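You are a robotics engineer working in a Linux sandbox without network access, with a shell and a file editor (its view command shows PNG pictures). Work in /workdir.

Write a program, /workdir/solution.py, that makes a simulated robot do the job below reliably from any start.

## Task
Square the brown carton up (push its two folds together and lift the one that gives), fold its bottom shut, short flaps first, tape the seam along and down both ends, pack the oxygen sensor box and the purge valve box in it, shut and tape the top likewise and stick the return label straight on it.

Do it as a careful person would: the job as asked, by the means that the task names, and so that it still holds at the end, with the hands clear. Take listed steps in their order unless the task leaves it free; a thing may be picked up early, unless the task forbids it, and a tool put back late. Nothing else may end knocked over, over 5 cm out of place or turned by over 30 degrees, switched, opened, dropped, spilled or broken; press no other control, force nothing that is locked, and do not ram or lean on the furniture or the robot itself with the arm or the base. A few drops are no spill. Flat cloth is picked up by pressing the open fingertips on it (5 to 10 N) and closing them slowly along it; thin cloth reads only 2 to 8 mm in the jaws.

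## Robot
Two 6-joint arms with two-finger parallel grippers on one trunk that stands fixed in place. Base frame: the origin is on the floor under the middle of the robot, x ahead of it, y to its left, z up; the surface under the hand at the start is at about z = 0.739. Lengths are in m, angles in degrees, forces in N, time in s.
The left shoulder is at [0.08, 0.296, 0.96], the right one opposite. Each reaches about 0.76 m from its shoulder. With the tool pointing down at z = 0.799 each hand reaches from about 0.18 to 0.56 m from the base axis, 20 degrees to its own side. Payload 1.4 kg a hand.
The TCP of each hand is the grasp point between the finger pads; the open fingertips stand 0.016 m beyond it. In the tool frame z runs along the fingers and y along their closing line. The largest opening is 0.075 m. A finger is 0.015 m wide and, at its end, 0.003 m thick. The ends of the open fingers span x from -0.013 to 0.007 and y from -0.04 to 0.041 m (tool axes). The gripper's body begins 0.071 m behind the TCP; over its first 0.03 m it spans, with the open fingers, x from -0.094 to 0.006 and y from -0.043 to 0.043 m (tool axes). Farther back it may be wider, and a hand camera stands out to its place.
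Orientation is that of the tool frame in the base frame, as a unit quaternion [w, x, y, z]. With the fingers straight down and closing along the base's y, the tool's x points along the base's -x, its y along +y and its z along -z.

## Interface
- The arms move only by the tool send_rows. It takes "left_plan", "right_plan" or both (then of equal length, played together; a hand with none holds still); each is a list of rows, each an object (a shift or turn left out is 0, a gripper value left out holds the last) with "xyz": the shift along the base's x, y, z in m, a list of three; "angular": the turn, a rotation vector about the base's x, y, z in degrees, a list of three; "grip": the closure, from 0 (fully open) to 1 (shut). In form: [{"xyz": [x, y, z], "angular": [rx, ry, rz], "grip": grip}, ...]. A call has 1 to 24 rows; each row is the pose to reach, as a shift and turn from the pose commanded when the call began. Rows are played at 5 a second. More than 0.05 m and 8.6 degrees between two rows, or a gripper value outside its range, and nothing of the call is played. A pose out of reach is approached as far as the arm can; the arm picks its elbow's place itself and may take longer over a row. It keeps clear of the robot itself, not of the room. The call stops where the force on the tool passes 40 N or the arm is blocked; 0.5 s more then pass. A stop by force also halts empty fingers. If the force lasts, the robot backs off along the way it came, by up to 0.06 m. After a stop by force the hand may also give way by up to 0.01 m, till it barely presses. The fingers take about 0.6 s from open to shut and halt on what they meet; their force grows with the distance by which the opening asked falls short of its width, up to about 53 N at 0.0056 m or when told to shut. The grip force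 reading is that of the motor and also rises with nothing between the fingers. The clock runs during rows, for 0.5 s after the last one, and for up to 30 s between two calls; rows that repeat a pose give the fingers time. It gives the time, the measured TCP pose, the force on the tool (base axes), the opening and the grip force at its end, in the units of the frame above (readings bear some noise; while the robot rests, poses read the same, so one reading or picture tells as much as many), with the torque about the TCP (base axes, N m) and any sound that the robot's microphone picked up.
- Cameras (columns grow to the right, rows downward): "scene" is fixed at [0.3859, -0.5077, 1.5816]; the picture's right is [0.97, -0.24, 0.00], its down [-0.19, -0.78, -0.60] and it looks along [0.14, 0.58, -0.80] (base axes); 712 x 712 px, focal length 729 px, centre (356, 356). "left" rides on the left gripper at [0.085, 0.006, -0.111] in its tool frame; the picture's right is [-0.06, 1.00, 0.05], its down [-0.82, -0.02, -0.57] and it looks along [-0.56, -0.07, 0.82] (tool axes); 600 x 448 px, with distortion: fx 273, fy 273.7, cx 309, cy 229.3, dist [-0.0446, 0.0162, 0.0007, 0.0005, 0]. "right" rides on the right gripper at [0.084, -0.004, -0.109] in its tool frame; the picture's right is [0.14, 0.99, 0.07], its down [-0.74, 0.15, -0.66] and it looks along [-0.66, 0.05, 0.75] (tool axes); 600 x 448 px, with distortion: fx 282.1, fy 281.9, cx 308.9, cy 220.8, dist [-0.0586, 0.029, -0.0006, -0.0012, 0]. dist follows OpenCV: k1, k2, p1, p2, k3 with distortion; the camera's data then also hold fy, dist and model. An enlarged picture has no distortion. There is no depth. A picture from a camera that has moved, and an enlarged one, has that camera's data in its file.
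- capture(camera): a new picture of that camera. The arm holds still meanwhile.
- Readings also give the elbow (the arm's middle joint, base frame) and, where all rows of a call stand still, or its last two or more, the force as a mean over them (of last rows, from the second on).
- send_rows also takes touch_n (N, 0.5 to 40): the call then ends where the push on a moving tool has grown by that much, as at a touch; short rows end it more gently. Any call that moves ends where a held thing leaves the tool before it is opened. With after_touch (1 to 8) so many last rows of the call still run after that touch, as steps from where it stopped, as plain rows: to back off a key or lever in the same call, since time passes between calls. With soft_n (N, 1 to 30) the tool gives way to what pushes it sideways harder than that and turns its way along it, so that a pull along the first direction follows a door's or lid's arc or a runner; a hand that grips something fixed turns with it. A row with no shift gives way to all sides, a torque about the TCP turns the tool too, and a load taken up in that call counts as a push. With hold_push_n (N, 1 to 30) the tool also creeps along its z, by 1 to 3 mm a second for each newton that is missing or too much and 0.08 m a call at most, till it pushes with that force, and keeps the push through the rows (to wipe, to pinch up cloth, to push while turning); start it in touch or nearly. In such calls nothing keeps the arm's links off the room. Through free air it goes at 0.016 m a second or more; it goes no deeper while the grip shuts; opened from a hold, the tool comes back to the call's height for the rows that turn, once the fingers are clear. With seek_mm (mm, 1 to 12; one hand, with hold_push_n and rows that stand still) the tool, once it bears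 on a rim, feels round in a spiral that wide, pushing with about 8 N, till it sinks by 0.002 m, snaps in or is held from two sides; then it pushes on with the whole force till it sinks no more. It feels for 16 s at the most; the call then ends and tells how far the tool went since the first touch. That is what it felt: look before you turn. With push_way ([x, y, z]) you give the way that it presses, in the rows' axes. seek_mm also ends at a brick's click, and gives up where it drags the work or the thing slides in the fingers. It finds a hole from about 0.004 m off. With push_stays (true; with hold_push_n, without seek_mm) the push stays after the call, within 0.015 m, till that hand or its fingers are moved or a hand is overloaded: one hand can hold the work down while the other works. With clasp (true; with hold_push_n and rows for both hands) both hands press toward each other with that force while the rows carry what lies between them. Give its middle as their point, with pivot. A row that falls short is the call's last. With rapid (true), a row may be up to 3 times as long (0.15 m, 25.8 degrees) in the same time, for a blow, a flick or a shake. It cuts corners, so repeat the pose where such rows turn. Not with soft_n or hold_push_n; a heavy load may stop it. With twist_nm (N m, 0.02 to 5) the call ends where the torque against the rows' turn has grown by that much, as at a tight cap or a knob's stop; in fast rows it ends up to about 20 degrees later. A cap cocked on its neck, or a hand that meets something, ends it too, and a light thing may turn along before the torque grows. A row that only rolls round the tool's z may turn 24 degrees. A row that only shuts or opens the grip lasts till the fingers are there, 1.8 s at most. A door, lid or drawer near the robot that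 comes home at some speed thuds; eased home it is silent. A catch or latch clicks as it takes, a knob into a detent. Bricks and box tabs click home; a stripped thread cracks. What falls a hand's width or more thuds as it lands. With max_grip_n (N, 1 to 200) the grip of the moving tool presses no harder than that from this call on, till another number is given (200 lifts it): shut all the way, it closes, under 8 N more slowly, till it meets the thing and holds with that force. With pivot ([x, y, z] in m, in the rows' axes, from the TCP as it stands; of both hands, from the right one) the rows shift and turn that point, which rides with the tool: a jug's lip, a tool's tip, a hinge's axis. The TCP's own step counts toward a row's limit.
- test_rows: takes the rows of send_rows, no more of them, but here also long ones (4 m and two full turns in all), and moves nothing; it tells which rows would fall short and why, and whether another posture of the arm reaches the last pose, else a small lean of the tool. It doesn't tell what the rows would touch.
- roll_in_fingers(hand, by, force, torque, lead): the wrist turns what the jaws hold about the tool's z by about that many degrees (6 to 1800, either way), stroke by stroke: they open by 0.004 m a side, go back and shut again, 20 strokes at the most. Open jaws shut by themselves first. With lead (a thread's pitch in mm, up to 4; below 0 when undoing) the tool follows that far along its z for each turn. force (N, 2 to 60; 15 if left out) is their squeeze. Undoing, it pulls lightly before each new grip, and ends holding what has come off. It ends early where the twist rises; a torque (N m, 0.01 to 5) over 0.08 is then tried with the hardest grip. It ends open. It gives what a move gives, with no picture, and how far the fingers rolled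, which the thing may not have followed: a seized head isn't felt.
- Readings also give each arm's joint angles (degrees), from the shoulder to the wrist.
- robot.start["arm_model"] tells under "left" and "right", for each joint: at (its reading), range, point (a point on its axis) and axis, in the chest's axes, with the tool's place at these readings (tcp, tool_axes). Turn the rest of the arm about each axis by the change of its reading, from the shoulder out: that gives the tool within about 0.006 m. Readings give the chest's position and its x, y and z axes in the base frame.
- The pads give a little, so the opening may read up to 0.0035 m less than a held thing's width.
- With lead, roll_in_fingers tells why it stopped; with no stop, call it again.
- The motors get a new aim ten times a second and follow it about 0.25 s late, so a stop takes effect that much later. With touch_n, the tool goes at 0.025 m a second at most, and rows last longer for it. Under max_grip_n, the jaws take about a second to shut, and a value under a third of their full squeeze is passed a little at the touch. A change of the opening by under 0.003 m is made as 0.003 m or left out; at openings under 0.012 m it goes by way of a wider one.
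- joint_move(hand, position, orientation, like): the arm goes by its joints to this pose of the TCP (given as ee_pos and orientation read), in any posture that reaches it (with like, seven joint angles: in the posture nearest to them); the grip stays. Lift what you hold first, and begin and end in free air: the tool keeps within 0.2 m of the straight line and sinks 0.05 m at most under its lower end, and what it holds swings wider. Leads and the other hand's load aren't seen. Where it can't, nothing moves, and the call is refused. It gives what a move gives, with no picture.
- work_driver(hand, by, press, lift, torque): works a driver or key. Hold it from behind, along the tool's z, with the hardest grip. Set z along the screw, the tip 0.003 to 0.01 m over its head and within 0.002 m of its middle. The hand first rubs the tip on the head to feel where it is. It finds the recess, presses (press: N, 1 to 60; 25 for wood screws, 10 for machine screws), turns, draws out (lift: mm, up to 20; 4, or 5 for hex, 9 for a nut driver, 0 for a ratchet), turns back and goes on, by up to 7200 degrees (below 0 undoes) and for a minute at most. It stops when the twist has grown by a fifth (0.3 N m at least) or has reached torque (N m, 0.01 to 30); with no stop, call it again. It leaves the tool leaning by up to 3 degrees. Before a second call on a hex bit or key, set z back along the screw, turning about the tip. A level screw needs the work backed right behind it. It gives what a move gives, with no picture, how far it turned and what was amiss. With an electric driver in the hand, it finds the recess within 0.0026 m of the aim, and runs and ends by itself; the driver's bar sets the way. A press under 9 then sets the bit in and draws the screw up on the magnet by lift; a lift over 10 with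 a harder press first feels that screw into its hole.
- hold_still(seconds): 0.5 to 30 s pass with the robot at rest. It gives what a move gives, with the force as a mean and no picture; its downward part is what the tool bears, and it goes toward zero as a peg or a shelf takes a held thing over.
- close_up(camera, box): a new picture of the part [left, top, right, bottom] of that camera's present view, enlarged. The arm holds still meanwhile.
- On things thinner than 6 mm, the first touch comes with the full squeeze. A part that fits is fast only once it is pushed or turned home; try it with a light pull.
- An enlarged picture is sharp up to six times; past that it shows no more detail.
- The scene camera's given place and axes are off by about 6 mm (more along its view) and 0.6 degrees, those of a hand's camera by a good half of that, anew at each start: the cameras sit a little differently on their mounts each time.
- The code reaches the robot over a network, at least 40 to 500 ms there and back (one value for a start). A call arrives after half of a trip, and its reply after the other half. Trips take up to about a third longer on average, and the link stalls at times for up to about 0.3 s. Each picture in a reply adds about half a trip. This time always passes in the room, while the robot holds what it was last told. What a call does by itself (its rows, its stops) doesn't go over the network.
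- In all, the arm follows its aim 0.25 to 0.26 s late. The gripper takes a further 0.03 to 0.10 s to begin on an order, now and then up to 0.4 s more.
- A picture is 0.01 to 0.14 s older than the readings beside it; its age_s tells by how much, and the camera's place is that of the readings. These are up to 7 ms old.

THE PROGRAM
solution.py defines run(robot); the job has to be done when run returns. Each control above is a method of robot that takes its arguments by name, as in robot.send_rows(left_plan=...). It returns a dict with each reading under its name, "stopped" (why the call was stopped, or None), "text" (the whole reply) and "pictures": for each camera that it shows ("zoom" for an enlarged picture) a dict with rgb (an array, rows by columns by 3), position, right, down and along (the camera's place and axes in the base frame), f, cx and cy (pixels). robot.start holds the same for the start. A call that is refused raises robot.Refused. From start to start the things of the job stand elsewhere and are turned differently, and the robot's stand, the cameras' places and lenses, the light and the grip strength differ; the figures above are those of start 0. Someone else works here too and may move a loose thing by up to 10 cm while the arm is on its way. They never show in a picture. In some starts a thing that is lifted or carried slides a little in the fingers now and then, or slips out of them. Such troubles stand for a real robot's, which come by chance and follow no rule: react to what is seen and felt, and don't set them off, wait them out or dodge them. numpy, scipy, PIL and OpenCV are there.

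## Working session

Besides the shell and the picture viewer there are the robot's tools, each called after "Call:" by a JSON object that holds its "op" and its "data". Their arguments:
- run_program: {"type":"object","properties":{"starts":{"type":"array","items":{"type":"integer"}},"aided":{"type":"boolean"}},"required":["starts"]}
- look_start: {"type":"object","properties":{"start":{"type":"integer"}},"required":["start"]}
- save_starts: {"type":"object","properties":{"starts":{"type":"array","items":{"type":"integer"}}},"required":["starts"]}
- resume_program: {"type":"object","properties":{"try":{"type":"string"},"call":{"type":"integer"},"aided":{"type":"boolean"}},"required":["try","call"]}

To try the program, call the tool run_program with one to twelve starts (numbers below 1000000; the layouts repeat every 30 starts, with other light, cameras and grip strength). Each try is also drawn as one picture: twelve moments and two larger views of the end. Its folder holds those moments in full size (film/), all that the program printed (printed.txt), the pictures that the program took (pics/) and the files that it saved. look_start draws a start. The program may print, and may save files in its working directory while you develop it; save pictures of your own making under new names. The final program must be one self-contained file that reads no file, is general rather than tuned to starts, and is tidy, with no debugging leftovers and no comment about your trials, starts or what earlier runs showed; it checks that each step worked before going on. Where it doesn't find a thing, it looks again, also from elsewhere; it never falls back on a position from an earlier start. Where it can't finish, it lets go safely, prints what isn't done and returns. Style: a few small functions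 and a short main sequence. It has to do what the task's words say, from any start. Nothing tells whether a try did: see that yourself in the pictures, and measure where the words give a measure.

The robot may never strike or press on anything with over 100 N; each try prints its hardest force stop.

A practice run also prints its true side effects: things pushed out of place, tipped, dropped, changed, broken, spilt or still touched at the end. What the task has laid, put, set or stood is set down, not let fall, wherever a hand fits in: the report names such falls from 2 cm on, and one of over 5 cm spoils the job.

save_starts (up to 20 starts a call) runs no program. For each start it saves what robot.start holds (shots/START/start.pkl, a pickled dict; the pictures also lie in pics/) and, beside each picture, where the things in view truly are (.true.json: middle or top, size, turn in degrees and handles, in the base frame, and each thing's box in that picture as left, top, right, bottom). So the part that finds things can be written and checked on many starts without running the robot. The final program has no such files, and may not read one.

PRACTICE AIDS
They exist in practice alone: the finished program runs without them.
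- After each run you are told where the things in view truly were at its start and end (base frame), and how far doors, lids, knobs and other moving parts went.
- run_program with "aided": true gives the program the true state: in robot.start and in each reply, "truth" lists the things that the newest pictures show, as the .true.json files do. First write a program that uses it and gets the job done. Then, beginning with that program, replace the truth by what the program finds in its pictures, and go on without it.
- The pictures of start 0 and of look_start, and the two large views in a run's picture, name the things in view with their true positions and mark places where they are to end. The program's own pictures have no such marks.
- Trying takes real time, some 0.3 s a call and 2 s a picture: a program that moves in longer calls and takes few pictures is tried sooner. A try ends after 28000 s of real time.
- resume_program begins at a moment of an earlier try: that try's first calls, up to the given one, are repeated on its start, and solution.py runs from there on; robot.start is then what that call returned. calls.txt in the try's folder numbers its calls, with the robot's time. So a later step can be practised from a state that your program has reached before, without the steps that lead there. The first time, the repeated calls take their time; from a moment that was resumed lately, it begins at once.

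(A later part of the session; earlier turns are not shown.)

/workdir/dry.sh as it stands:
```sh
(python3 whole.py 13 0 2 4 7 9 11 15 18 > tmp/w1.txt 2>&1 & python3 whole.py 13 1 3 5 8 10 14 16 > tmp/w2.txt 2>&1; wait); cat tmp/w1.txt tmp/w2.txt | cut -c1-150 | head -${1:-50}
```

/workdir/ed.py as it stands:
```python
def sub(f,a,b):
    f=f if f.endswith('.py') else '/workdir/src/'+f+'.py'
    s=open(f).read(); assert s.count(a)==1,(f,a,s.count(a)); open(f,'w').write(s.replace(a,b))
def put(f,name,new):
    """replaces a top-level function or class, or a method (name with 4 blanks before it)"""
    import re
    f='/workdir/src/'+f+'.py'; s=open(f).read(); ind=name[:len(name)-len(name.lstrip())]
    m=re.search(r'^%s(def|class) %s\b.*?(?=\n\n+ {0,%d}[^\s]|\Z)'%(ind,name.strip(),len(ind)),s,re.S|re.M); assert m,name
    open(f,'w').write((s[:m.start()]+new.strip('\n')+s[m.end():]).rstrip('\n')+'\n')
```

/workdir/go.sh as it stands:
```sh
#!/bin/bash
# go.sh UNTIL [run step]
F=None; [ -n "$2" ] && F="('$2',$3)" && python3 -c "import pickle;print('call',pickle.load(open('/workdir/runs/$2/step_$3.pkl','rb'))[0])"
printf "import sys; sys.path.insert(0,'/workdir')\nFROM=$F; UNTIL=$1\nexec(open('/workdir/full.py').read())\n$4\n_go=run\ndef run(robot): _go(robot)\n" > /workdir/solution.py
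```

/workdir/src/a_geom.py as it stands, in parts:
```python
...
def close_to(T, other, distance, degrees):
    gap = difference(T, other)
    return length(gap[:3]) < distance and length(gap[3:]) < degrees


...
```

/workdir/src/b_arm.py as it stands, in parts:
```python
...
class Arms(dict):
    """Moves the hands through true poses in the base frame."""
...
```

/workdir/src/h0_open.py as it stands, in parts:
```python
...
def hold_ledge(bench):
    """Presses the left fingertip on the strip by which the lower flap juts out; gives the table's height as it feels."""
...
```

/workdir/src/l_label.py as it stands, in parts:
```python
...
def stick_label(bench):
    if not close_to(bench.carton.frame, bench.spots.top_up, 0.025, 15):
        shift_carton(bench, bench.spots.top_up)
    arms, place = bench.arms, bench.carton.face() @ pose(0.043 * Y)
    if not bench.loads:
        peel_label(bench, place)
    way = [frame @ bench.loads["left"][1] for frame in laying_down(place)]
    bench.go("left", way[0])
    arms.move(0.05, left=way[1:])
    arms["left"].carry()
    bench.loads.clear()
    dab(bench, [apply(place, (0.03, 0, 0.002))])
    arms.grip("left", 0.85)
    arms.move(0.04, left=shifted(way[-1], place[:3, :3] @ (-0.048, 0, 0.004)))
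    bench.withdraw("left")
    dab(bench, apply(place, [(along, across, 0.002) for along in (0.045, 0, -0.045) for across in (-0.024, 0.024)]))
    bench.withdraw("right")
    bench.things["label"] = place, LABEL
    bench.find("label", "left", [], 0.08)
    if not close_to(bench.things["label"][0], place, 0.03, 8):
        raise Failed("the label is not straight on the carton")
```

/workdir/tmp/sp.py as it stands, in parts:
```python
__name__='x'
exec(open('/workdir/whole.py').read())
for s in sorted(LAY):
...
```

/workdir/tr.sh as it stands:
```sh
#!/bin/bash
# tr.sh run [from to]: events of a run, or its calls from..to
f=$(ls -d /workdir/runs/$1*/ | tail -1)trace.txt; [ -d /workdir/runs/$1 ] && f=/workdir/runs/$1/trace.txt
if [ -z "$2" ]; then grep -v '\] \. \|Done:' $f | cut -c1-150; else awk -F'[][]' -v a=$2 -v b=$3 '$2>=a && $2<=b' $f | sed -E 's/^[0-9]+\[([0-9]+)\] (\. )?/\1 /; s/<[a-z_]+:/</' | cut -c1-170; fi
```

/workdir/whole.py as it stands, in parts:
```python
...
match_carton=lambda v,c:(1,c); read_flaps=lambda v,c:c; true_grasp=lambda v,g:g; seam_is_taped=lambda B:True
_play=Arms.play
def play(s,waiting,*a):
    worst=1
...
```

```bash
cd /workdir && python3 - <<'E'
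from ed import *
sub('l_label','''    if not close_to(bench.carton.frame, bench.spots.top_up, 0.025, 15):
        shift''','''    if not (bench.loads or close_to(bench.carton.frame, bench.spots.top_up, 0.025, 15)):
        shift''')
E
./dry.sh 2>&1 | cut -c1-330; ./go.sh 13; cat solution.py
```

```text
0 #0 #1 #2; FAILED the finger is not on the flap #3 #4; plan_crease [-0.34 0.79 -0.05] 18.8; FAILED the right hand does not reach that far #5; plan_cr
2 #0 #1; way<reach_for right 18/19 spare 1 1.4 #2 #3 #4 #5 #6 #7 #8 #9 #10 #11 #12 28s 454 calls
4 #0 #1 #2 #3 #4 #5 #6 #7 #8 #9 #10 #11 #12 28s 445 calls
7 choose_spot 1.2 #0 #1 #2 #3 #4 #5 #6 #7; plan_box_grasp [-0.58 7.94 9.83 0.  0.47] 2.5 #8 #9 #10 #11 #12 30s 460 calls
9 choose_spot 1.5 #0 #1 #2 #3 #4 #5 #6 #7 #8 #9; Fold left 8/9 spare 58 fing-things -0 1.2 #10 #11 #12 30s 466 calls
11 choose_spot 3.0; choose_spot 1.1; choose_spot 9.1; choose_spot 1.7 #0; free_place 4.0 #1 #2 #3 #4; plan_crease [ 0.49 -1.  -0.03] 1.5 #5 #6 #7; pla
15 #0 #1 #2 #3 #4 #5 #6 #7 #8 #9 #10 #11 #12 29s 455 calls
18 #0 #1 #2 #3 #4 #5 #6 #7 #8 #9 #10 #11 #12 27s 442 calls
1 choose_spot 5.0 #0 #1 #2; FAILED the finger is not on the flap #3; plan_pinch 1.2 #4; plan_crease [-0.26 0.32 -0.01] 15.9; FAILED the right hand doe
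3 choose_spot 2.3 #0 #1 #2 #3 #4 #5 #6 #7 #8 #9 #10 #11 #12 27s 457 calls
5 #0 #1 #2; FAILED the finger is not on the flap #3 #4; plan_crease [-0.33 0.89 -0.05] 17.2; FAILED the right hand does not reach that far #5; plan_cr
8 choose_spot 3.1 #0 #1; way<reach_for right 18/19 spare 1 1.4; way<put_gun right 0/8 spare 2 1.2 #2; FAILED the finger is not on the flap #3 #4; plan
10 choose_spot 1.9 #0 #1 #2 #3 #4 #5 #6 #7 #8 #9 #10 #11 #12 28s 461 calls
14 choose_spot 3.3 #0 #1; way<reach_for right 18/19 spare 1 1.4; way<put_gun right 0/9 spare 2 1.3 #2 #3 #4 #5 #6 #7 #8 #9; Fold left 8/9 spare 57 fin
16 #0 #1 #2 #3 #4; plan_crease [-0.32 0.94 0.02] 1.7 #5 #6 #7 #8 #9 #10 #11 #12 28s 456 calls
import sys; sys.path.insert(0,'/workdir')
FROM=None; UNTIL=13
exec(open('/workdir/full.py').read())

_go=run
def run(robot): _go(robot)
```

```bash
cd /workdir && python3 - <<'E'
from ed import *
sub('/workdir/whole.py','_play=Arms.play\n','_ledge=hold_ledge\ndef hold_ledge(B): _ledge(B); return B.arms["left"].tip()[2]-0.003\n_play=Arms.play\n')
E
```

```text
(no output)
```

Call:
{"op": "run_program", "data": {"starts": [2,3,7,8,9,10,11,13], "aided": true}}

```text
start 2: the program ran to its end; ended at 1743 s after 780 calls; force stops 0; side effects: none; picture: runs/119_start2/film.png
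truly, at the start (base frame, m): oxygen sensor box middle [0.313, 0.187, 0.749], turned -132.0 degrees; brown carton inside top [0.392, -0.187, 0.819], turned -49.0 degrees; purge valve box middle [0.474, 0.08, 0.752], turned 61.0 degrees; return label middle [0.586, 0.07, 0.806], turned -68.0 degrees; brown carton left bottom flap middle [0.335, -0.19, 0.739], turned to 0.0 degrees (shut 90.0, open 0.0); brown carton front bottom flap middle [0.355, -0.219, 0.732], turned to 0.0 degrees (shut 90.0, open 0.0); brown carton left wall middle [0.403, -0.131, 0.739], turned to 2.0 degrees (shut 90.0, open 0.0); brown carton left top flap middle [0.471, -0.072, 0.739], turned to 0.0 degrees (shut 90.0, open 0.0); brown carton front top flap middle [0.497, -0.096, 0.732], turned to 0.0 degrees (shut 90.0, open 0.0); brown carton back bottom flap middle [0.466, -0.348, 0.742], turned to 0.0 degrees (shut 90.0, open 0.0); brown carton back wall middle [0.537, -0.286, 0.742], turned to 178.0 degrees (shut 90.0, open 0.0); brown carton right bottom flap middle [0.491, -0.372, 0.735], turned to -0.0 degrees (shut 90.0, open 0.0); brown carton back top flap middle [0.608, -0.225, 0.742], turned to 0.0 degrees (shut 90.0, open 0.0)
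truly, at the end (base frame, m): brown carton middle [0.47, -0.035, 0.783], turned -56.0 degrees; return label middle [0.438, -0.066, 0.835], turned -148.0 degrees; brown carton right top flap middle [0.443, -0.152, 0.827], turned to 93.6 degrees (shut 90.0, open 0.0); brown carton back top flap middle [0.366, -0.113, 0.833], turned to 90.2 degrees (shut 90.0, open 0.0); brown carton back wall middle [0.33, -0.137, 0.783], turned to 92.3 degrees (shut 90.0, open 0.0); brown carton right wall middle [0.468, -0.187, 0.783], turned to 87.7 degrees (shut 90.0, open 0.0); red tape gun middle [0.464, -0.597, 0.759], turned 51.0 degrees; brown carton front top flap middle [0.435, -0.059, 0.833], turned to 90.3 degrees (shut 90.0, open 0.0); brown carton left top flap middle [0.357, -0.02, 0.827], turned to 93.2 degrees (shut 90.0, open 0.0)
truly, parts that move: brown carton left bottom flap turns from 90 (shut) to 0 (open) degrees: 0 at the start, -0.2 to 160.2 on the way, 89.7 at the end; brown carton front bottom flap turns from 90 (shut) to 0 (open) degrees: 0 at the start, -1.2 to 90.5 on the way, 90 at the end; brown carton left wall turns from 90 (shut) to 0 (open) degrees: 2 at the start, 2 to 135 on the way, 87.7 at the end; brown carton left top flap turns from 90 (shut) to 0 (open) degrees: 0 at the start, -0.1 to 155.1 on the way, 93.2 at the end; brown carton front top flap turns from 90 (shut) to 0 (open) degrees: 0 at the start, -3.9 to 90.4 on the way, 90.3 at the end; brown carton back bottom flap turns from 90 (shut) to 0 (open) degrees: 0 at the start, -3.7 to 90.4 on the way, 90 at the end; brown carton back wall turns from 90 (shut) to 0 (open) degrees: 178 at the start, 45 to 178 on the way, 92.3 at the end; brown carton right bottom flap turns from 90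 (shut) to 0 (open) degrees: -0 at the start, -0.1 to 155.5 on the way, 89.7 at the end
5[254] Trouble: the tape does not take on the seam
5[359] Trouble: the seam is not taped from end to end
calls 780 1927 s real

start 3: the program ran to its end; ended at 1494 s after 597 calls; force stops 0; side effects: none; picture: runs/119_start3/film.png
truly, at the start (base frame, m): brown carton middle [0.403, -0.101, 0.739], turned -103.0 degrees; oxygen sensor box middle [0.353, 0.163, 0.755], turned -123.0 degrees; brown carton inside top [0.359, -0.091, 0.826], turned -103.0 degrees; purge valve box middle [0.474, 0.072, 0.758], turned -15.0 degrees; return label middle [0.609, -0.046, 0.812], turned -111.0 degrees; brown carton back bottom flap middle [0.274, -0.246, 0.749], turned to 0.0 degrees (shut 90.0, open 0.0); brown carton back wall middle [0.365, -0.266, 0.749], turned to 178.0 degrees (shut 90.0, open 0.0); brown carton front bottom flap middle [0.311, -0.08, 0.739], turned to 0.0 degrees (shut 90.0, open 0.0); brown carton left bottom flap middle [0.323, -0.046, 0.746], turned to 0.0 degrees (shut 90.0, open 0.0); brown carton right wall middle [0.357, -0.301, 0.742], turned to 2.0 degrees (shut 90.0, open 0.0); brown carton left wall middle [0.41, -0.066, 0.746], turned to 2.0 degrees (shut 90.0, open 0.0); brown carton back top flap middle [0.457, -0.287, 0.749], turned to 0.0 degrees (shut 90.0, open 0.0); brown carton front top flap middle [0.494, -0.121, 0.739], turned to 0.0 degrees (shut 90.0, open 0.0); brown carton left top flap middle [0.498, -0.086, 0.746], turned to 0.0 degrees (shut 90.0, open 0.0)
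truly, at the end (base frame, m): brown carton middle [0.481, -0.036, 0.79], turned -54.0 degrees; return label middle [0.449, -0.068, 0.842], turned -150.0 degrees; brown carton back top flap middle [0.376, -0.115, 0.84], turned to 90.5 degrees (shut 90.0, open 0.0); brown carton right top flap middle [0.457, -0.152, 0.832], turned to 96.2 degrees (shut 90.0, open 0.0); brown carton back wall middle [0.341, -0.14, 0.79], turned to 90.9 degrees (shut 90.0, open 0.0); brown carton right wall middle [0.482, -0.187, 0.79], turned to 89.1 degrees (shut 90.0, open 0.0); red tape gun middle [0.356, -0.656, 0.766], turned -10.0 degrees; brown carton front top flap middle [0.446, -0.062, 0.84], turned to 90.7 degrees (shut 90.0, open 0.0); brown carton left top flap middle [0.365, -0.023, 0.828], turned to 100.6 degrees (shut 90.0, open 0.0)
truly, parts that move: brown carton back bottom flap turns from 90 (shut) to 0 (open) degrees: 0 at the start, -4.7 to 90.6 on the way, 90 at the end; brown carton back wall turns from 90 (shut) to 0 (open) degrees: 178 at the start, 45 to 178 on the way, 90.9 at the end; brown carton front bottom flap turns from 90 (shut) to 0 (open) degrees: 0 at the start, -0.8 to 90.6 on the way, 90 at the end; brown carton left bottom flap turns from 90 (shut) to 0 (open) degrees: 0 at the start, -0.6 to 161.1 on the way, 89.7 at the end; brown carton right wall turns from 90 (shut) to 0 (open) degrees: 2 at the start, 2 to 135 on the way, 89.1 at the end; brown carton left wall turns from 90 (shut) to 0 (open) degrees: 2 at the start, 2 to 135 on the way, 89.1 at the end; brown carton back top flap turns from 90 (shut) to 0 (open) degrees: 0 at the start, 0 to 90.6 on the way, 90.5 at the end; brown carton front top flap turns from 90 (shut) to 0 (open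) degrees: 0 at the start, -1.5 to 90.8 on the way, 90.7 at the end
2[74] Trouble: out of reach
/workdir/harness.py:87: UserWarning: Optimal rotation is not uniquely or poorly defined for the given sets of vectors.
  a,b=np.array(a),np.array(b); Rm=g['Rotation'].align_vectors(b-b.mean(0),a-a.mean(0))[0].as_matrix()
calls 597 1596 s real

start 7: the program ran to its end; ended at 1422 s after 590 calls; force stops 0; side effects: none; picture: runs/119_start7/film.png
truly, at the start (base frame, m): brown carton middle [0.489, -0.193, 0.751], turned -66.0 degrees; oxygen sensor box middle [0.453, 0.028, 0.768], turned 77.0 degrees; brown carton inside top [0.448, -0.212, 0.838], turned -66.0 degrees; purge valve box middle [0.466, 0.194, 0.771], turned -139.0 degrees; return label middle [0.629, 0.07, 0.825], turned -112.0 degrees; brown carton left bottom flap middle [0.392, -0.198, 0.758], turned to 0.0 degrees (shut 90.0, open 0.0); brown carton front bottom flap middle [0.403, -0.232, 0.751], turned to 0.0 degrees (shut 90.0, open 0.0); brown carton left wall middle [0.474, -0.161, 0.758], turned to 2.0 degrees (shut 90.0, open 0.0); brown carton left top flap middle [0.556, -0.124, 0.758], turned to 0.0 degrees (shut 90.0, open 0.0); brown carton back bottom flap middle [0.473, -0.387, 0.761], turned to 0.0 degrees (shut 90.0, open 0.0); brown carton front top flap middle [0.574, -0.155, 0.751], turned to 0.0 degrees (shut 90.0, open 0.0); brown carton back wall middle [0.558, -0.348, 0.761], turned to 178.0 degrees (shut 90.0, open 0.0); brown carton right bottom flap middle [0.491, -0.417, 0.754], turned to -0.0 degrees (shut 90.0, open 0.0); brown carton back top flap middle [0.644, -0.31, 0.761], turned to 0.0 degrees (shut 90.0, open 0.0); label feeder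 middle [0.653, 0.06, 0.787], turned -112.0 degrees
truly, at the end (base frame, m): brown carton middle [0.481, -0.015, 0.802], turned -52.0 degrees; return label middle [0.451, -0.045, 0.854], turned -143.0 degrees; brown carton right top flap middle [0.462, -0.132, 0.845], turned to 94.2 degrees (shut 90.0, open 0.0); brown carton back top flap middle [0.38, -0.097, 0.852], turned to 90.4 degrees (shut 90.0, open 0.0); brown carton back wall middle [0.346, -0.124, 0.802], turned to 90.9 degrees (shut 90.0, open 0.0); brown carton right wall middle [0.488, -0.166, 0.802], turned to 89.1 degrees (shut 90.0, open 0.0); brown carton front top flap middle [0.447, -0.042, 0.852], turned to 90.5 degrees (shut 90.0, open 0.0); brown carton left top flap middle [0.366, -0.007, 0.844], turned to 96.1 degrees (shut 90.0, open 0.0); red tape gun middle [0.6, -0.56, 0.778], turned -14.0 degrees
truly, parts that move: brown carton left bottom flap turns from 90 (shut) to 0 (open) degrees: 0 at the start, -0.1 to 162 on the way, 89.7 at the end; brown carton front bottom flap turns from 90 (shut) to 0 (open) degrees: 0 at the start, -0.9 to 90.6 on the way, 90 at the end; brown carton left wall turns from 90 (shut) to 0 (open) degrees: 2 at the start, 2 to 135 on the way, 89.1 at the end; brown carton left top flap turns from 90 (shut) to 0 (open) degrees: 0 at the start, -0.2 to 159.9 on the way, 96.1 at the end; brown carton back bottom flap turns from 90 (shut) to 0 (open) degrees: 0 at the start, -3.8 to 90.5 on the way, 90 at the end; brown carton front top flap turns from 90 (shut) to 0 (open) degrees: 0 at the start, -1.3 to 90.6 on the way, 90.5 at the end; brown carton back wall turns from 90 (shut) to 0 (open) degrees: 178 at the start, 45 to 178 on the way, 90.9 at the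 end; brown carton right bottom flap turns from 90 (shut) to 0 (open) degrees: -0 at the start, -0.1 to 154.7 on the way, 89.7 at the end
/workdir/harness.py:87: UserWarning: Optimal rotation is not uniquely or poorly defined for the given sets of vectors.
  a,b=np.array(a),np.array(b); Rm=g['Rotation'].align_vectors(b-b.mean(0),a-a.mean(0))[0].as_matrix()
calls 590 1530 s real

start 8: the program ran to its end; ended at 1402 s after 577 calls; force stops 0; side effects: none; picture: runs/119_start8/film.png
truly, at the start (base frame, m): brown carton middle [0.373, -0.16, 0.745], turned -93.0 degrees; oxygen sensor box middle [0.559, 0.071, 0.762], turned 167.0 degrees; brown carton inside top [0.329, -0.158, 0.831], turned -93.0 degrees; purge valve box middle [0.414, 0.102, 0.765], turned -1.0 degrees; return label middle [0.573, -0.036, 0.818], turned -115.0 degrees; brown carton front bottom flap middle [0.28, -0.155, 0.745], turned to 0.0 degrees (shut 90.0, open 0.0); brown carton back bottom flap middle [0.271, -0.325, 0.754], turned to 0.0 degrees (shut 90.0, open 0.0); brown carton back wall middle [0.364, -0.33, 0.754], turned to 178.0 degrees (shut 90.0, open 0.0); brown carton left bottom flap middle [0.285, -0.12, 0.752], turned to 0.0 degrees (shut 90.0, open 0.0); brown carton left wall middle [0.375, -0.125, 0.752], turned to 2.0 degrees (shut 90.0, open 0.0); brown carton front top flap middle [0.467, -0.165, 0.745], turned to 0.0 degrees (shut 90.0, open 0.0); brown carton back top flap middle [0.458, -0.335, 0.754], turned to 0.0 degrees (shut 90.0, open 0.0); brown carton left top flap middle [0.465, -0.13, 0.752], turned to 0.0 degrees (shut 90.0, open 0.0); label feeder middle [0.597, -0.047, 0.78], turned -115.0 degrees
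truly, at the end (base frame, m): brown carton middle [0.469, -0.057, 0.795], turned -58.0 degrees; return label middle [0.435, -0.085, 0.848], turned -149.0 degrees; brown carton right top flap middle [0.438, -0.173, 0.839], turned to 93.6 degrees (shut 90.0, open 0.0); brown carton back top flap middle [0.362, -0.131, 0.846], turned to 90.2 degrees (shut 90.0, open 0.0); brown carton back wall middle [0.325, -0.154, 0.795], turned to 92.1 degrees (shut 90.0, open 0.0); brown carton right wall middle [0.462, -0.209, 0.795], turned to 87.9 degrees (shut 90.0, open 0.0); red tape gun middle [0.429, -0.648, 0.772], turned 41.0 degrees; brown carton front top flap middle [0.432, -0.08, 0.846], turned to 90.4 degrees (shut 90.0, open 0.0); brown carton left top flap middle [0.356, -0.038, 0.839], turned to 94.3 degrees (shut 90.0, open 0.0)
truly, parts that move: brown carton front bottom flap turns from 90 (shut) to 0 (open) degrees: 0 at the start, -1.1 to 90.4 on the way, 90 at the end; brown carton back bottom flap turns from 90 (shut) to 0 (open) degrees: 0 at the start, -4 to 90.4 on the way, 90 at the end; brown carton back wall turns from 90 (shut) to 0 (open) degrees: 178 at the start, 45 to 178 on the way, 92.1 at the end; brown carton left bottom flap turns from 90 (shut) to 0 (open) degrees: 0 at the start, -0.3 to 159.7 on the way, 89.7 at the end; brown carton left wall turns from 90 (shut) to 0 (open) degrees: 2 at the start, 2 to 135 on the way, 87.9 at the end; brown carton front top flap turns from 90 (shut) to 0 (open) degrees: 0 at the start, -1.7 to 90.4 on the way, 90.4 at the end; brown carton back top flap turns from 90 (shut) to 0 (open) degrees: 0 at the start, -0.1 to 90.4 on the way, 90.2 at the end; brown carton left top flap turns from 90 (shut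) to 0 (open) degrees: 0 at the start, 0 to 157 on the way, 94.3 at the end
/workdir/harness.py:87: UserWarning: Optimal rotation is not uniquely or poorly defined for the given sets of vectors.
  a,b=np.array(a),np.array(b); Rm=g['Rotation'].align_vectors(b-b.mean(0),a-a.mean(0))[0].as_matrix()
calls 577 1598 s real

start 9: the program ran to its end; ended at 1506 s after 601 calls; force stops 0; side effects: none; picture: runs/119_start9/film.png
truly, at the start (base frame, m): brown carton middle [0.528, -0.239, 0.752], turned -83.0 degrees; oxygen sensor box middle [0.398, -0.013, 0.769], turned -153.0 degrees; brown carton inside top [0.484, -0.245, 0.838], turned -83.0 degrees; purge valve box middle [0.518, 0.046, 0.773], turned 82.0 degrees; return label middle [0.635, 0.063, 0.825], turned -91.0 degrees; brown carton left bottom flap middle [0.434, -0.216, 0.758], turned to 0.0 degrees (shut 90.0, open 0.0); brown carton front bottom flap middle [0.435, -0.252, 0.752], turned to 0.0 degrees (shut 90.0, open 0.0); brown carton left wall middle [0.524, -0.205, 0.758], turned to 2.0 degrees (shut 90.0, open 0.0); brown carton back bottom flap middle [0.457, -0.42, 0.761], turned to 0.0 degrees (shut 90.0, open 0.0); brown carton back wall middle [0.55, -0.408, 0.761], turned to 178.0 degrees (shut 90.0, open 0.0); brown carton left top flap middle [0.613, -0.193, 0.758], turned to 0.0 degrees (shut 90.0, open 0.0); brown carton front top flap middle [0.621, -0.227, 0.752], turned to 0.0 degrees (shut 90.0, open 0.0); brown carton back top flap middle [0.643, -0.396, 0.761], turned to 0.0 degrees (shut 90.0, open 0.0)
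truly, at the end (base frame, m): brown carton middle [0.632, -0.32, 0.802], turned -86.0 degrees; oxygen sensor box middle [0.549, -0.328, 0.822], turned -176.0 degrees; return label middle [0.635, 0.063, 0.825], turned -91.0 degrees; brown carton back top flap middle [0.458, -0.337, 0.896], turned to -1.4 degrees (shut 90.0, open 0.0); brown carton back wall middle [0.459, -0.337, 0.802], turned to 91.7 degrees (shut 90.0, open 0.0); brown carton right top flap middle [0.551, -0.409, 0.861], turned to 73.9 degrees (shut 90.0, open 0.0); brown carton left top flap middle [0.541, -0.25, 0.849], turned to 90.2 degrees (shut 90.0, open 0.0); brown carton right wall middle [0.554, -0.45, 0.802], turned to 88.3 degrees (shut 90.0, open 0.0); brown carton front top flap middle [0.632, -0.32, 0.896], turned to -0.1 degrees (shut 90.0, open 0.0); brown carton right bottom flap middle [0.55, -0.407, 0.755], turned to 89.7 degrees (shut 90.0, open 0.0); brown carton left wall middle [0.537, -0.207, 0.802], turned to 88.3 degrees (shut 90.0, open 0.0); red tape gun middle [0.382, -0.716, 0.779], turned 11.0 degrees
truly, parts that move: brown carton left bottom flap turns from 90 (shut) to 0 (open) degrees: 0 at the start, -0.1 to 161 on the way, 89.7 at the end; brown carton front bottom flap turns from 90 (shut) to 0 (open) degrees: 0 at the start, -1.5 to 90.5 on the way, 90 at the end; brown carton left wall turns from 90 (shut) to 0 (open) degrees: 2 at the start, 2 to 135 on the way, 88.3 at the end; brown carton back bottom flap turns from 90 (shut) to 0 (open) degrees: 0 at the start, -4.3 to 90.4 on the way, 90 at the end; brown carton back wall turns from 90 (shut) to 0 (open) degrees: 178 at the start, 45 to 178 on the way, 91.7 at the end; brown carton left top flap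 turns from 90 (shut) to 0 (open) degrees: 0 at the start, -0.2 to 151.5 on the way, 90.2 at the end; brown carton front top flap turns from 90 (shut) to 0 (open) degrees: 0 at the start, -1 to 3.3 on the way, -0.1 at the end; brown carton back top flap turns from 90 (shut) to 0 (open) degrees: 0 at the start, -3.2 to 2.9 on the way, -1.4 at the end
9[421] Trouble: a flap did not fold
9[464] Trouble: a flap did not fold
9[508] Trouble: a flap did not fold
9[553] Trouble: a flap did not fold
9[591] Trouble: a flap did not fold
9[601] Stopped: a step went wrong five times. Not done: folding the top's sho
calls 601 1636 s real

start 10: the program ran to its end; ended at 1520 s after 594 calls; force stops 0; side effects: none; picture: runs/119_start10/film.png
truly, at the start (base frame, m): brown carton middle [0.459, -0.231, 0.748], turned -85.0 degrees; oxygen sensor box middle [0.446, -0.045, 0.765], turned -180.0 degrees; brown carton inside top [0.415, -0.235, 0.834], turned -85.0 degrees; purge valve box middle [0.488, 0.073, 0.768], turned 153.0 degrees; return label middle [0.615, -0.02, 0.821], turned -111.0 degrees; brown carton front bottom flap middle [0.366, -0.24, 0.748], turned to 0.0 degrees (shut 90.0, open 0.0); brown carton left bottom flap middle [0.366, -0.204, 0.754], turned to 0.0 degrees (shut 90.0, open 0.0); brown carton back bottom flap middle [0.381, -0.409, 0.757], turned to 0.0 degrees (shut 90.0, open 0.0); brown carton left wall middle [0.456, -0.196, 0.754], turned to 2.0 degrees (shut 90.0, open 0.0); brown carton back wall middle [0.474, -0.4, 0.757], turned to 178.0 degrees (shut 90.0, open 0.0); brown carton left top flap middle [0.545, -0.188, 0.754], turned to 0.0 degrees (shut 90.0, open 0.0); brown carton front top flap middle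 [0.553, -0.223, 0.748], turned to 0.0 degrees (shut 90.0, open 0.0); brown carton back top flap middle [0.568, -0.392, 0.757], turned to 0.0 degrees (shut 90.0, open 0.0); red tape gun middle [0.43, -0.628, 0.775], turned 7.0 degrees
truly, at the end (base frame, m): brown carton middle [0.482, -0.035, 0.798], turned -56.0 degrees; return label middle [0.448, -0.064, 0.851], turned -148.0 degrees; brown carton right top flap middle [0.455, -0.151, 0.843], turned to 92.0 degrees (shut 90.0, open 0.0); brown carton back top flap middle [0.377, -0.112, 0.849], turned to 90.2 degrees (shut 90.0, open 0.0); brown carton back wall middle [0.341, -0.136, 0.798], turned to 91.2 degrees (shut 90.0, open 0.0); brown carton right wall middle [0.48, -0.186, 0.798], turned to 88.8 degrees (shut 90.0, open 0.0); red tape gun middle [0.418, -0.629, 0.775], turned 7.0 degrees; brown carton front top flap middle [0.447, -0.06, 0.849], turned to 90.4 degrees (shut 90.0, open 0.0); brown carton left top flap middle [0.368, -0.02, 0.842], turned to 93.6 degrees (shut 90.0, open 0.0); brown carton left wall middle [0.343, 0.015, 0.798], turned to 88.8 degrees (shut 90.0, open 0.0)
truly, parts that move: brown carton front bottom flap turns from 90 (shut) to 0 (open) degrees: 0 at the start, -1 to 90.5 on the way, 90 at the end; brown carton left bottom flap turns from 90 (shut) to 0 (open) degrees: 0 at the start, -0.1 to 154.8 on the way, 89.7 at the end; brown carton back bottom flap turns from 90 (shut) to 0 (open) degrees: 0 at the start, -3.6 to 90.4 on the way, 90 at the end; brown carton left wall turns from 90 (shut) to 0 (open) degrees: 2 at the start, 2 to 135 on the way, 88.8 at the end; brown carton back wall turns from 90 (shut) to 0 (open) degrees: 178 at the start, 45 to 178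 on the way, 91.2 at the end; brown carton left top flap turns from 90 (shut) to 0 (open) degrees: 0 at the start, 0 to 155.6 on the way, 93.6 at the end; brown carton front top flap turns from 90 (shut) to 0 (open) degrees: 0 at the start, -1.8 to 90.4 on the way, 90.4 at the end; brown carton back top flap turns from 90 (shut) to 0 (open) degrees: 0 at the start, 0 to 90.4 on the way, 90.2 at the end
/workdir/harness.py:87: UserWarning: Optimal rotation is not uniquely or poorly defined for the given sets of vectors.
  a,b=np.array(a),np.array(b); Rm=g['Rotation'].align_vectors(b-b.mean(0),a-a.mean(0))[0].as_matrix()
calls 594 1586 s real

start 11: the program ran to its end; ended at 774 s after 322 calls; force stops 0; side effects: none; picture: runs/119_start11/film.png
truly, at the start (base frame, m): brown carton middle [0.537, -0.267, 0.742], turned -120.0 degrees; oxygen sensor box middle [0.442, 0.027, 0.758], turned -111.0 degrees; brown carton inside top [0.499, -0.245, 0.829], turned -120.0 degrees; purge valve box middle [0.577, 0.016, 0.761], turned -10.0 degrees; return label middle [0.705, -0.026, 0.815], turned -104.0 degrees; brown carton back bottom flap middle [0.371, -0.367, 0.752], turned to 0.0 degrees (shut 90.0, open 0.0); brown carton front bottom flap middle [0.456, -0.22, 0.742], turned to 0.0 degrees (shut 90.0, open 0.0); brown carton left bottom flap middle [0.477, -0.192, 0.749], turned to 0.0 degrees (shut 90.0, open 0.0); brown carton back wall middle [0.452, -0.414, 0.752], turned to 178.0 degrees (shut 90.0, open 0.0); brown carton left wall middle [0.555, -0.237, 0.749], turned to 2.0 degrees (shut 90.0, open 0.0); brown carton back top flap middle [0.533, -0.462, 0.752], turned to 0.0 degrees (shut 90.0, open 0.0); brown carton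 front top flap middle [0.618, -0.315, 0.742], turned to 0.0 degrees (shut 90.0, open 0.0); brown carton left top flap middle [0.633, -0.282, 0.749], turned to 0.0 degrees (shut 90.0, open 0.0)
truly, at the end (base frame, m): brown carton middle [0.398, -0.161, 0.877], turned -49.0 degrees; oxygen sensor box middle [0.515, 0.22, 0.758], turned -38.0 degrees; purge valve box middle [0.567, 0.282, 0.761], turned -38.0 degrees; return label middle [0.705, -0.026, 0.815], turned -104.0 degrees; brown carton front bottom flap middle [0.424, -0.139, 0.953], turned to 53.5 degrees (shut 90.0, open 0.0); brown carton right bottom flap middle [0.518, -0.166, 0.921], turned to 92.7 degrees (shut 90.0, open 0.0); brown carton right wall middle [0.545, -0.199, 0.877], turned to 88.3 degrees (shut 90.0, open 0.0); brown carton front top flap middle [0.398, -0.161, 0.783], turned to 0.3 degrees (shut 90.0, open 0.0); brown carton left bottom flap middle [0.414, -0.047, 0.92], turned to 94.0 degrees (shut 90.0, open 0.0); brown carton back bottom flap middle [0.507, -0.075, 0.953], turned to 53.4 degrees (shut 90.0, open 0.0); brown carton right top flap middle [0.545, -0.199, 0.787], turned to 0.0 degrees (shut 90.0, open 0.0); brown carton left wall middle [0.386, -0.014, 0.877], turned to 88.3 degrees (shut 90.0, open 0.0); brown carton back wall middle [0.533, -0.052, 0.877], turned to 91.7 degrees (shut 90.0, open 0.0)
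truly, parts that move: brown carton back bottom flap turns from 90 (shut) to 0 (open) degrees: 0 at the start, -4.1 to 90.4 on the way, 53.4 at the end; brown carton front bottom flap turns from 90 (shut) to 0 (open) degrees: 0 at the start, -0.9 to 90.4 on the way, 53.5 at the end; brown carton left bottom flap turns from 90 (shut) to 0 (open) degrees: 0 at the start, 0 to 157.5 on the way, 94 at the end; brown carton back wall turns from 90 (shut) to 0 (open) degrees: 178 at the start, 45 to 178 on the way, 91.7 at the end; brown carton left wall turns from 90 (shut) to 0 (open) degrees: 2 at the start, 2 to 135 on the way, 88.3 at the end; brown carton back top flap turns from 90 (shut) to 0 (open) degrees: 0 at the start, 0 to 1.5 on the way, 1.3 at the end; brown carton front top flap turns from 90 (shut) to 0 (open) degrees: 0 at the start, -0.2 to 3.1 on the way, 0.3 at the end; brown carton left top flap turns from 90 (shut) to 0 (open) degrees: 0 at the start, 0 to 0 on the way, 0 at the end
5[232] Trouble: stopped in row 7 (right hand): the held thing left the tool
5[256] Trouble: the right hand does not reach that far
5[270] Trouble: the right hand does not reach that far
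5[287] Trouble: the right hand does not reach that far
5[313] Trouble: the right hand does not reach that far
5[322] Stopped: a step went wrong five times. Not done: shutting and taping t
calls 322 745 s real

start 13: the program ran to its end; ended at 1048 s after 363 calls; force stops 0; side effects: ship carton left is still touched; picture: runs/119_start13/film.png
truly, at the start (base frame, m): brown carton middle [0.509, -0.089, 0.745], turned -84.0 degrees; oxygen sensor box middle [0.38, 0.187, 0.761], turned -126.0 degrees; brown carton inside top [0.465, -0.094, 0.832], turned -84.0 degrees; purge valve box middle [0.512, 0.249, 0.763], turned -8.0 degrees; return label middle [0.613, 0.155, 0.819], turned -86.0 degrees; brown carton front bottom flap middle [0.416, -0.099, 0.745], turned to 0.0 degrees (shut 90.0, open 0.0); brown carton left bottom flap middle [0.416, -0.064, 0.752], turned to 0.0 degrees (shut 90.0, open 0.0); brown carton back bottom flap middle [0.435, -0.268, 0.755], turned to 0.0 degrees (shut 90.0, open 0.0); brown carton left wall middle [0.506, -0.054, 0.752], turned to 2.0 degrees (shut 90.0, open 0.0); brown carton right bottom flap middle [0.443, -0.302, 0.748], turned to -0.0 degrees (shut 90.0, open 0.0); brown carton back wall middle [0.529, -0.257, 0.755], turned to 178.0 degrees (shut 90.0, open 0.0); brown carton right wall middle [0.532, -0.293, 0.748], turned to 2.0 degrees (shut 90.0, open 0.0); brown carton left top flap middle [0.595, -0.044, 0.752], turned to 0.0 degrees (shut 90.0, open 0.0); brown carton front top flap middle [0.603, -0.078, 0.745], turned to 0.0 degrees (shut 90.0, open 0.0); brown carton back top flap middle [0.622, -0.247, 0.755], turned to 0.0 degrees (shut 90.0, open 0.0); label feeder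 middle [0.639, 0.157, 0.781], turned -86.0 degrees
truly, at the end (base frame, m): brown carton middle [0.261, -0.265, 0.862], turned -37.0 degrees; oxygen sensor box middle [0.38, 0.187, 0.761], turned -126.0 degrees; brown carton inside top [0.296, -0.196, 0.921], turned -37.0 degrees; purge valve box middle [0.512, 0.249, 0.763], turned -8.0 degrees; return label middle [0.613, 0.155, 0.819], turned -86.0 degrees; brown carton right bottom flap middle [0.359, -0.243, 0.94], turned to 92.9 degrees (shut 90.0, open 0.0); brown carton front bottom flap middle [0.256, -0.24, 0.943], turned to 50.9 degrees (shut 90.0, open 0.0); brown carton right wall middle [0.406, -0.268, 0.908], turned to 88.3 degrees (shut 90.0, open 0.0); brown carton back bottom flap middle [0.319, -0.157, 0.963], turned to 53.4 degrees (shut 90.0, open 0.0); brown carton right top flap middle [0.433, -0.266, 0.822], turned to 0.0 degrees (shut 90.0, open 0.0); brown carton left bottom flap middle [0.236, -0.152, 0.901], turned to 95.9 degrees (shut 90.0, open 0.0); brown carton front top flap middle [0.29, -0.262, 0.773], turned to 1.3 degrees (shut 90.0, open 0.0); brown carton back wall middle [0.361, -0.128, 0.897], turned to 91.7 degrees (shut 90.0, open 0.0); brown carton left wall middle [0.217, -0.125, 0.851], turned to 88.3 degrees (shut 90.0, open 0.0); brown carton back top flap middle [0.389, -0.125, 0.808], turned to -0.0 degrees (shut 90.0, open 0.0); brown carton left top flap middle [0.244, -0.123, 0.766], turned to -0.0 degrees (shut 90.0, open 0.0)
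truly, parts that move: brown carton front bottom flap turns from 90 (shut) to 0 (open) degrees: 0 at the start, -0.7 to 87.9 on the way, 50.9 at the end; brown carton left bottom flap turns from 90 (shut) to 0 (open) degrees: 0 at the start, 0 to 160.8 on the way, 95.9 at the end; brown carton back bottom flap turns from 90 (shut) to 0 (open) degrees: 0 at the start, -4.5 to 90.4 on the way, 53.4 at the end; brown carton left wall turns from 90 (shut) to 0 (open) degrees: 2 at the start, 2 to 135 on the way, 88.3 at the end; brown carton right bottom flap turns from 90 (shut) to 0 (open) degrees: -0 at the start, -0 to 155.6 on the way, 92.9 at the end; brown carton back wall turns from 90 (shut) to 0 (open) degrees: 178 at the start, 45 to 178 on the way, 91.7 at the end; brown carton right wall turns from 90 (shut) to 0 (open) degrees: 2 at the start, 2 to 135 on the way, 88.3 at the end; brown carton left top flap turns from 90 (shut) to 0 (open) degrees: 0 at the start, 0 to 0 on the way, -0 at the end
5[210] Trouble: the hand does not hold both long flaps down
5[261] Trouble: the hand does not hold both long flaps down
5[305] Trouble: the hand does not hold both long flaps down
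5[330] Trouble: the carton is not to be seen
5[354] Trouble: the carton is not to be seen
5[363] Stopped: a step went wrong five times. Not done: shutting and taping t
calls 363 1165 s real
```

```bash
cd /workdir && ./tr.sh 119_start13 | sed -n 1,60p; ./tr.sh 119_start13 186 212
```

```text
0[24] calibrated [-11.   2.  -3.] [0.  0.  0.1]
0[24] found green 0.78 green off 3 1 -1, -0 tilt 0
0[24] found blue 0.92 blue off 2 -1 3, 0 tilt 0
0[24] found label 0.95 label off 2 0 -1, -0 tilt 0
0[24] found gun 0.80 gun off 2 -2 -1, 1 tilt 0
0[24] STEP setting the boxes aside
1[24] STEP laying the tape gun ready
1[26] found gun 0.88 gun off 12 0 -4, 0 tilt 0
2[34] STEP squaring the carton up
2[38] seen 0.97 off -1 1 0, 0 0 0 op 2 fl 0 0 0 0 / 2 fl 0 0 0 0
2[52] seen 0.97 off -1 0 1, 0 0 0 op 2 fl 0 0 0 0 / 2 fl 0 0 0 0
2[64] ! ledge 2.5
2[65] ! ledge 2.5
2[76] seen 0.91 off 1 0 1, 0 0 0 op 92 fl 0 2 0 0 / 92 fl 8 0 0 0
3[76] STEP standing it on its end
3[89] seen 0.72 off 1 0 0, 0 0 0 op 85 fl 0 1 -1 0 / 85 fl -2 4 0 0
4[89] STEP folding the bottom's short flaps
4[89] cost plan_crease [-0.37  0.89  0.04] 1.16
4[106] seen 0.79 off 2 0 0, 0 0 0 op 87 fl 0 1 -1 29 / 87 fl -2 4 0 29
4[106] cost plan_crease [ 0.45 -0.09 -0.03] 1.39
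4[122] seen 0.78 off 2 0 0, 0 0 0 op 90 fl 0 29 -1 29 / 90 fl -2 29 0 29
4[153] seen 0.76 off 2 0 0, 0 0 0 op 89 fl 0 93 -1 96 / 89 fl -2 92 4 96
5[153] STEP shutting and taping the bottom
5[153] cost plan_crease [-0.81  0.88  0.03] 0.80
5[169] seen 0.78 off 0 -1 0, 0 0 0 op 89 fl 0 93 19 96 / 89 fl -2 92 20 96
5[169] cost plan_crease [ 0.76 -0.26 -0.02] 1.20
5[183] seen 0.75 off 1 -1 0, 0 0 0 op 89 fl 21 93 19 96 / 89 fl 20 92 20 96
5[210] ! Trouble: the hand does not hold both long flaps down
5[217] cost way<withdraw right 0/24  spare 1  1.57
5[234] seen 0.75 off 1 -1 0, 0 0 0 op 88 fl 47 93 24 96 / 88 fl 48 96 28 100
5[261] ! Trouble: the hand does not hold both long flaps down
5[266] ! clamp r 0mm 8deg
5[268] cost way<withdraw right 0/21  spare -5  3.23
5[286] seen 0.75 off 2 0 0, 0 0 0 op 88 fl 50 93 53 96 / 88 fl 52 90 56 90
5[305] ! Trouble: the hand does not hold both long flaps down
5[310] ! clamp r 1mm 10deg
5[312] cost way<withdraw right 0/20  spare -6  3.48
5[312] ! clamp r 0mm 8deg
5[330] ! Trouble: the carton is not to be seen
5[335] ! clamp r 1mm 10deg
5[354] ! Trouble: the carton is not to be seen
5[359] ! clamp r 1mm 11deg
5[362] cost way<withdraw right 0/13  spare 4  0.82
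5[362] ! clamp r 1mm 9deg
5[363] ! Stopped: a step went wrong five times. Not done: shutting and taping the bottom, turning the carton over, packing the purge valve box, packin
186 bend:90<136 off 1 -1 0, 0 0 0 op 89 fl 21 93 19 96 | 2 1 0 F 8 -4 3 ; -1 0 -2 F -2 0 0 
187 bend:95<136 off -2 -3 0, 0 0 0 op 89 fl 25 93 25 96 | -3 -1 -4 F 7 -2 2 ; 1 -1 -1 F -3 -2 0 
188 bend:95<136 off -3 -3 0, 0 0 0 op 89 fl 35 93 37 96 | -7 -1 -8 F 10 0 5 ; 3 -1 -2 F -5 -1 2 
189 bend:95<136 off -3 -4 0, 0 0 0 op 89 fl 35 93 36 96 | -4 -1 -7 F 5 0 3 ; 3 -1 -2 F -5 -2 2 
190 bend:95<136 off -3 -4 0, 0 0 0 op 89 fl 35 93 33 96 | -2 -1 -4 F 8 -1 3 ; 3 0 -2 F -5 -2 2 
191 bend:95<136 off -2 -3 0, 0 0 0 op 89 fl 40 93 33 96 | 6 4 1 F 7 0 3 ; 1 -1 -1 F -5 -4 5 
192 bend:95<136 off -2 -3 0, 0 0 0 op 89 fl 40 93 34 96 | 6 4 0 F 0 3 2 ; 1 -1 -1 F -6 -2 3 
193 bend:95<136 off -2 -3 0, 0 0 0 op 89 fl 47 93 39 96 | 12 8 -1 F 9 0 4 ; 0 -2 0 F -5 -3 6 
194 bend:95<136 off -3 -3 0, 0 0 0 op 89 fl 49 93 40 96 | 11 7 -3 F 4 4 3 ; 0 -2 -1 F -4 -4 6 
195 bend:95<136 off -5 -5 0, 0 0 0 op 89 fl 60 93 45 96 | 16 12 -4 F 8 2 6 ; -1 -3 -3 F -4 -4 7 
196 bend:95<136 off -5 -5 0, 0 0 0 op 89 fl 62 93 46 96 | 16 12 -4 F 5 4 5 ; -1 -3 -4 F -4 -2 6 
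197 bend:95<136 off -20 -18 -1, 0 0 1 op 88 fl 77 93 33 96 | 19 17 -9 F 3 3 4 ; -1 -2 -5 F -1 -1 6 
198 bend:95<136 off -49 -43 0, 0 0 9 op 88 fl 80 93 24 96 | -11 10 -15 F 0 3 7 ; -1 -3 -8 F -1 -2 4 
199 bend:95<136 off -49 -43 0, 0 0 9 op 88 fl 79 93 24 96 | -11 11 -15 F 2 2 6 ; -1 -3 -8 F -1 -2 4 
200 bend:95<136 off -49 -43 0, 0 0 9 op 88 fl 79 93 24 96 | -9 10 -15 F 3 0 4 ; -1 -3 -7 F 0 -2 3 
201 bend:95<136 off -49 -43 0, 0 0 9 op 88 fl 79 93 24 96 | -8 10 -14 F 4 -1 1 ; -1 -3 -7 F -1 -1 3 
202 bend:95<136 off -48 -44 0, 0 0 9 op 88 fl 83 93 24 96 | -3 8 -4 F 3 0 1 ; 1 -2 -5 F -2 -1 3 
203 fold_long_flaps:138<174 off -48 -44 0, 0 0 9 op 88 fl 83 93 24 96 | 0 10 -4 F 3 -1 4 ; 1 -2 -5 F 1 0 3 
204 fold_long_flaps:139<174 off -59 -54 0, 0 0 9 op 88 fl 82 93 24 96 | 12 20 -5 F 4 1 5 ; 0 -3 -6 F 0 0 4 
205 fold_long_flaps:140<174 off -61 -56 0, 0 0 9 op 88 fl 79 93 24 96 | 10 17 -3 F 4 1 7 ; 1 -1 -3 F -1 0 0 
206 fold_long_flaps:141<174 off -66 -63 0, 0 0 9 op 88 fl 47 93 24 96 | 5 12 -4 F 2 -1 4 ; -1 1 -1 F 1 1 -2 
207 fold_long_flaps:142<174 off -66 -63 0, 0 0 9 op 88 fl 47 93 24 96 | 1 11 -8 F 2 0 22 ; -1 1 -1 F 0 1 -2 
208 go:142<166 off -66 -64 0, 0 0 9 op 88 fl 47 93 24 96 | 1 11 -8 F 1 1 21 ; 0 1 -2 F -3 2 -3 
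209 go:142<166 off -66 -64 0, 0 0 9 op 88 fl 47 93 24 96 | 1 11 -8 F 2 1 21 ; 0 0 -1 F -1 1 -1 
210 ! Trouble: the hand does not hold both long flaps down
211 let_go:36 off -66 -63 0, 0 0 9 op 88 fl 47 93 24 96 | 3 0 4 F -2 2 0 ; 0 0 -1 F -1 1 -2 
212 let_go:43 off -66 -63 0, 0 0 9 op 88 fl 47 93 24 96 | 4 0 4 F -1 0 0 ; 0 0 -1 F -2 0 -1 
```

```bash
cd /workdir && ./go.sh 6 119_start13 5 "def prepare(B):
    def f(r,A,*a):
        c=caller()
        if c.startswith('bend'): DEV['R'].close_up(camera='scene',box=[130,130,530,530]); tr('peek',c,carton_state(),[round(float(length(A[h].push)),1) for h in HANDS],ints(solve_joints('left',A['left'].goal)[0]),ints(solve_joints('left',A['left'].read)[0]),ints(solve_joints('left',A['left'].told)[0]))
        if c.startswith('fold_long_flaps:138'): raise RuntimeError
    after(type(B.arms),'play',f)"
```

```text
call 153
```

Call:
{"op": "resume_program", "data": {"try": "119_start13", "call": 153, "aided": true}}

```text
start 13: the program ran to its end; ended at 497 s after 57 calls; force stops 0; side effects: ship carton back bottom is still touched; ship carton front bottom is still touched; picture: runs/120_start13/film.png
truly, at the start (base frame, m): brown carton middle [0.509, -0.089, 0.745], turned -84.0 degrees; oxygen sensor box middle [0.38, 0.187, 0.761], turned -126.0 degrees; brown carton inside top [0.465, -0.094, 0.832], turned -84.0 degrees; purge valve box middle [0.512, 0.249, 0.763], turned -8.0 degrees; return label middle [0.613, 0.155, 0.819], turned -86.0 degrees; brown carton front bottom flap middle [0.416, -0.099, 0.745], turned to 0.0 degrees (shut 90.0, open 0.0); brown carton left bottom flap middle [0.416, -0.064, 0.752], turned to 0.0 degrees (shut 90.0, open 0.0); brown carton back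 bottom flap middle [0.435, -0.268, 0.755], turned to 0.0 degrees (shut 90.0, open 0.0); brown carton left wall middle [0.506, -0.054, 0.752], turned to 2.0 degrees (shut 90.0, open 0.0); brown carton right bottom flap middle [0.443, -0.302, 0.748], turned to -0.0 degrees (shut 90.0, open 0.0); brown carton back wall middle [0.529, -0.257, 0.755], turned to 178.0 degrees (shut 90.0, open 0.0); brown carton right wall middle [0.532, -0.293, 0.748], turned to 2.0 degrees (shut 90.0, open 0.0); brown carton left top flap middle [0.595, -0.044, 0.752], turned to 0.0 degrees (shut 90.0, open 0.0); brown carton front top flap middle [0.603, -0.078, 0.745], turned to 0.0 degrees (shut 90.0, open 0.0); brown carton back top flap middle [0.622, -0.247, 0.755], turned to 0.0 degrees (shut 90.0, open 0.0); label feeder middle [0.639, 0.157, 0.781], turned -86.0 degrees
truly, at the end (base frame, m): brown carton middle [0.369, -0.159, 0.88], turned -52.0 degrees; oxygen sensor box middle [0.38, 0.187, 0.761], turned -126.0 degrees; brown carton inside top [0.437, -0.106, 0.925], turned -52.0 degrees; purge valve box middle [0.512, 0.249, 0.763], turned -8.0 degrees; return label middle [0.613, 0.155, 0.819], turned -86.0 degrees; brown carton front bottom flap middle [0.403, -0.133, 0.93], turned to 90.5 degrees (shut 90.0, open 0.0); brown carton back bottom flap middle [0.472, -0.08, 0.93], turned to 90.4 degrees (shut 90.0, open 0.0); brown carton left bottom flap middle [0.388, -0.044, 0.922], turned to 96.2 degrees (shut 90.0, open 0.0); brown carton right bottom flap middle [0.486, -0.168, 0.924], turned to 93.1 degrees (shut 90.0, open 0.0); brown carton back wall middle [0.506, -0.053, 0.88], turned to 90.7 degrees (shut 90.0, open 0.0); brown carton left wall middle [0.362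, -0.01, 0.88], turned to 89.3 degrees (shut 90.0, open 0.0); brown carton right wall middle [0.513, -0.202, 0.88], turned to 89.3 degrees (shut 90.0, open 0.0); brown carton front top flap middle [0.37, -0.158, 0.786], turned to 1.7 degrees (shut 90.0, open 0.0); brown carton back top flap middle [0.506, -0.054, 0.786], turned to 0.4 degrees (shut 90.0, open 0.0); brown carton left top flap middle [0.362, -0.01, 0.79], turned to 0.0 degrees (shut 90.0, open 0.0); brown carton right top flap middle [0.513, -0.202, 0.79], turned to -0.0 degrees (shut 90.0, open 0.0)
truly, parts that move: brown carton front bottom flap turns from 90 (shut) to 0 (open) degrees: 0 at the start, -0.8 to 90.5 on the way, 90.5 at the end; brown carton left bottom flap turns from 90 (shut) to 0 (open) degrees: 0 at the start, 0 to 160.8 on the way, 96.2 at the end; brown carton back bottom flap turns from 90 (shut) to 0 (open) degrees: 0 at the start, -4.5 to 90.4 on the way, 90.4 at the end; brown carton left wall turns from 90 (shut) to 0 (open) degrees: 2 at the start, 2 to 135 on the way, 89.3 at the end; brown carton right bottom flap turns from 90 (shut) to 0 (open) degrees: -0 at the start, -0 to 155.6 on the way, 93.1 at the end; brown carton back wall turns from 90 (shut) to 0 (open) degrees: 178 at the start, 45 to 178 on the way, 90.7 at the end; brown carton right wall turns from 90 (shut) to 0 (open) degrees: 2 at the start, 2 to 135 on the way, 89.3 at the end; brown carton left top flap turns from 90 (shut) to 0 (open) degrees: 0 at the start, 0 to 0 on the way, 0 at the end
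ns)
    ~~~~~~~~~^^^^^^^^^^^^^^^^^^^^^^^^^^^^^^^^^^^^^^^^^^^^^^^^^^^^^^^^^^^^^^^^^^^^^^^^^^^
  File "<string>", line 37, in g
  File "solution.py", line 8, in f
    if c.startswith('fold_long_flaps:138'): raise RuntimeError
                                            ^^^^^^^^^^^^^^^^^^
RuntimeError

calls 210 124 s real
```

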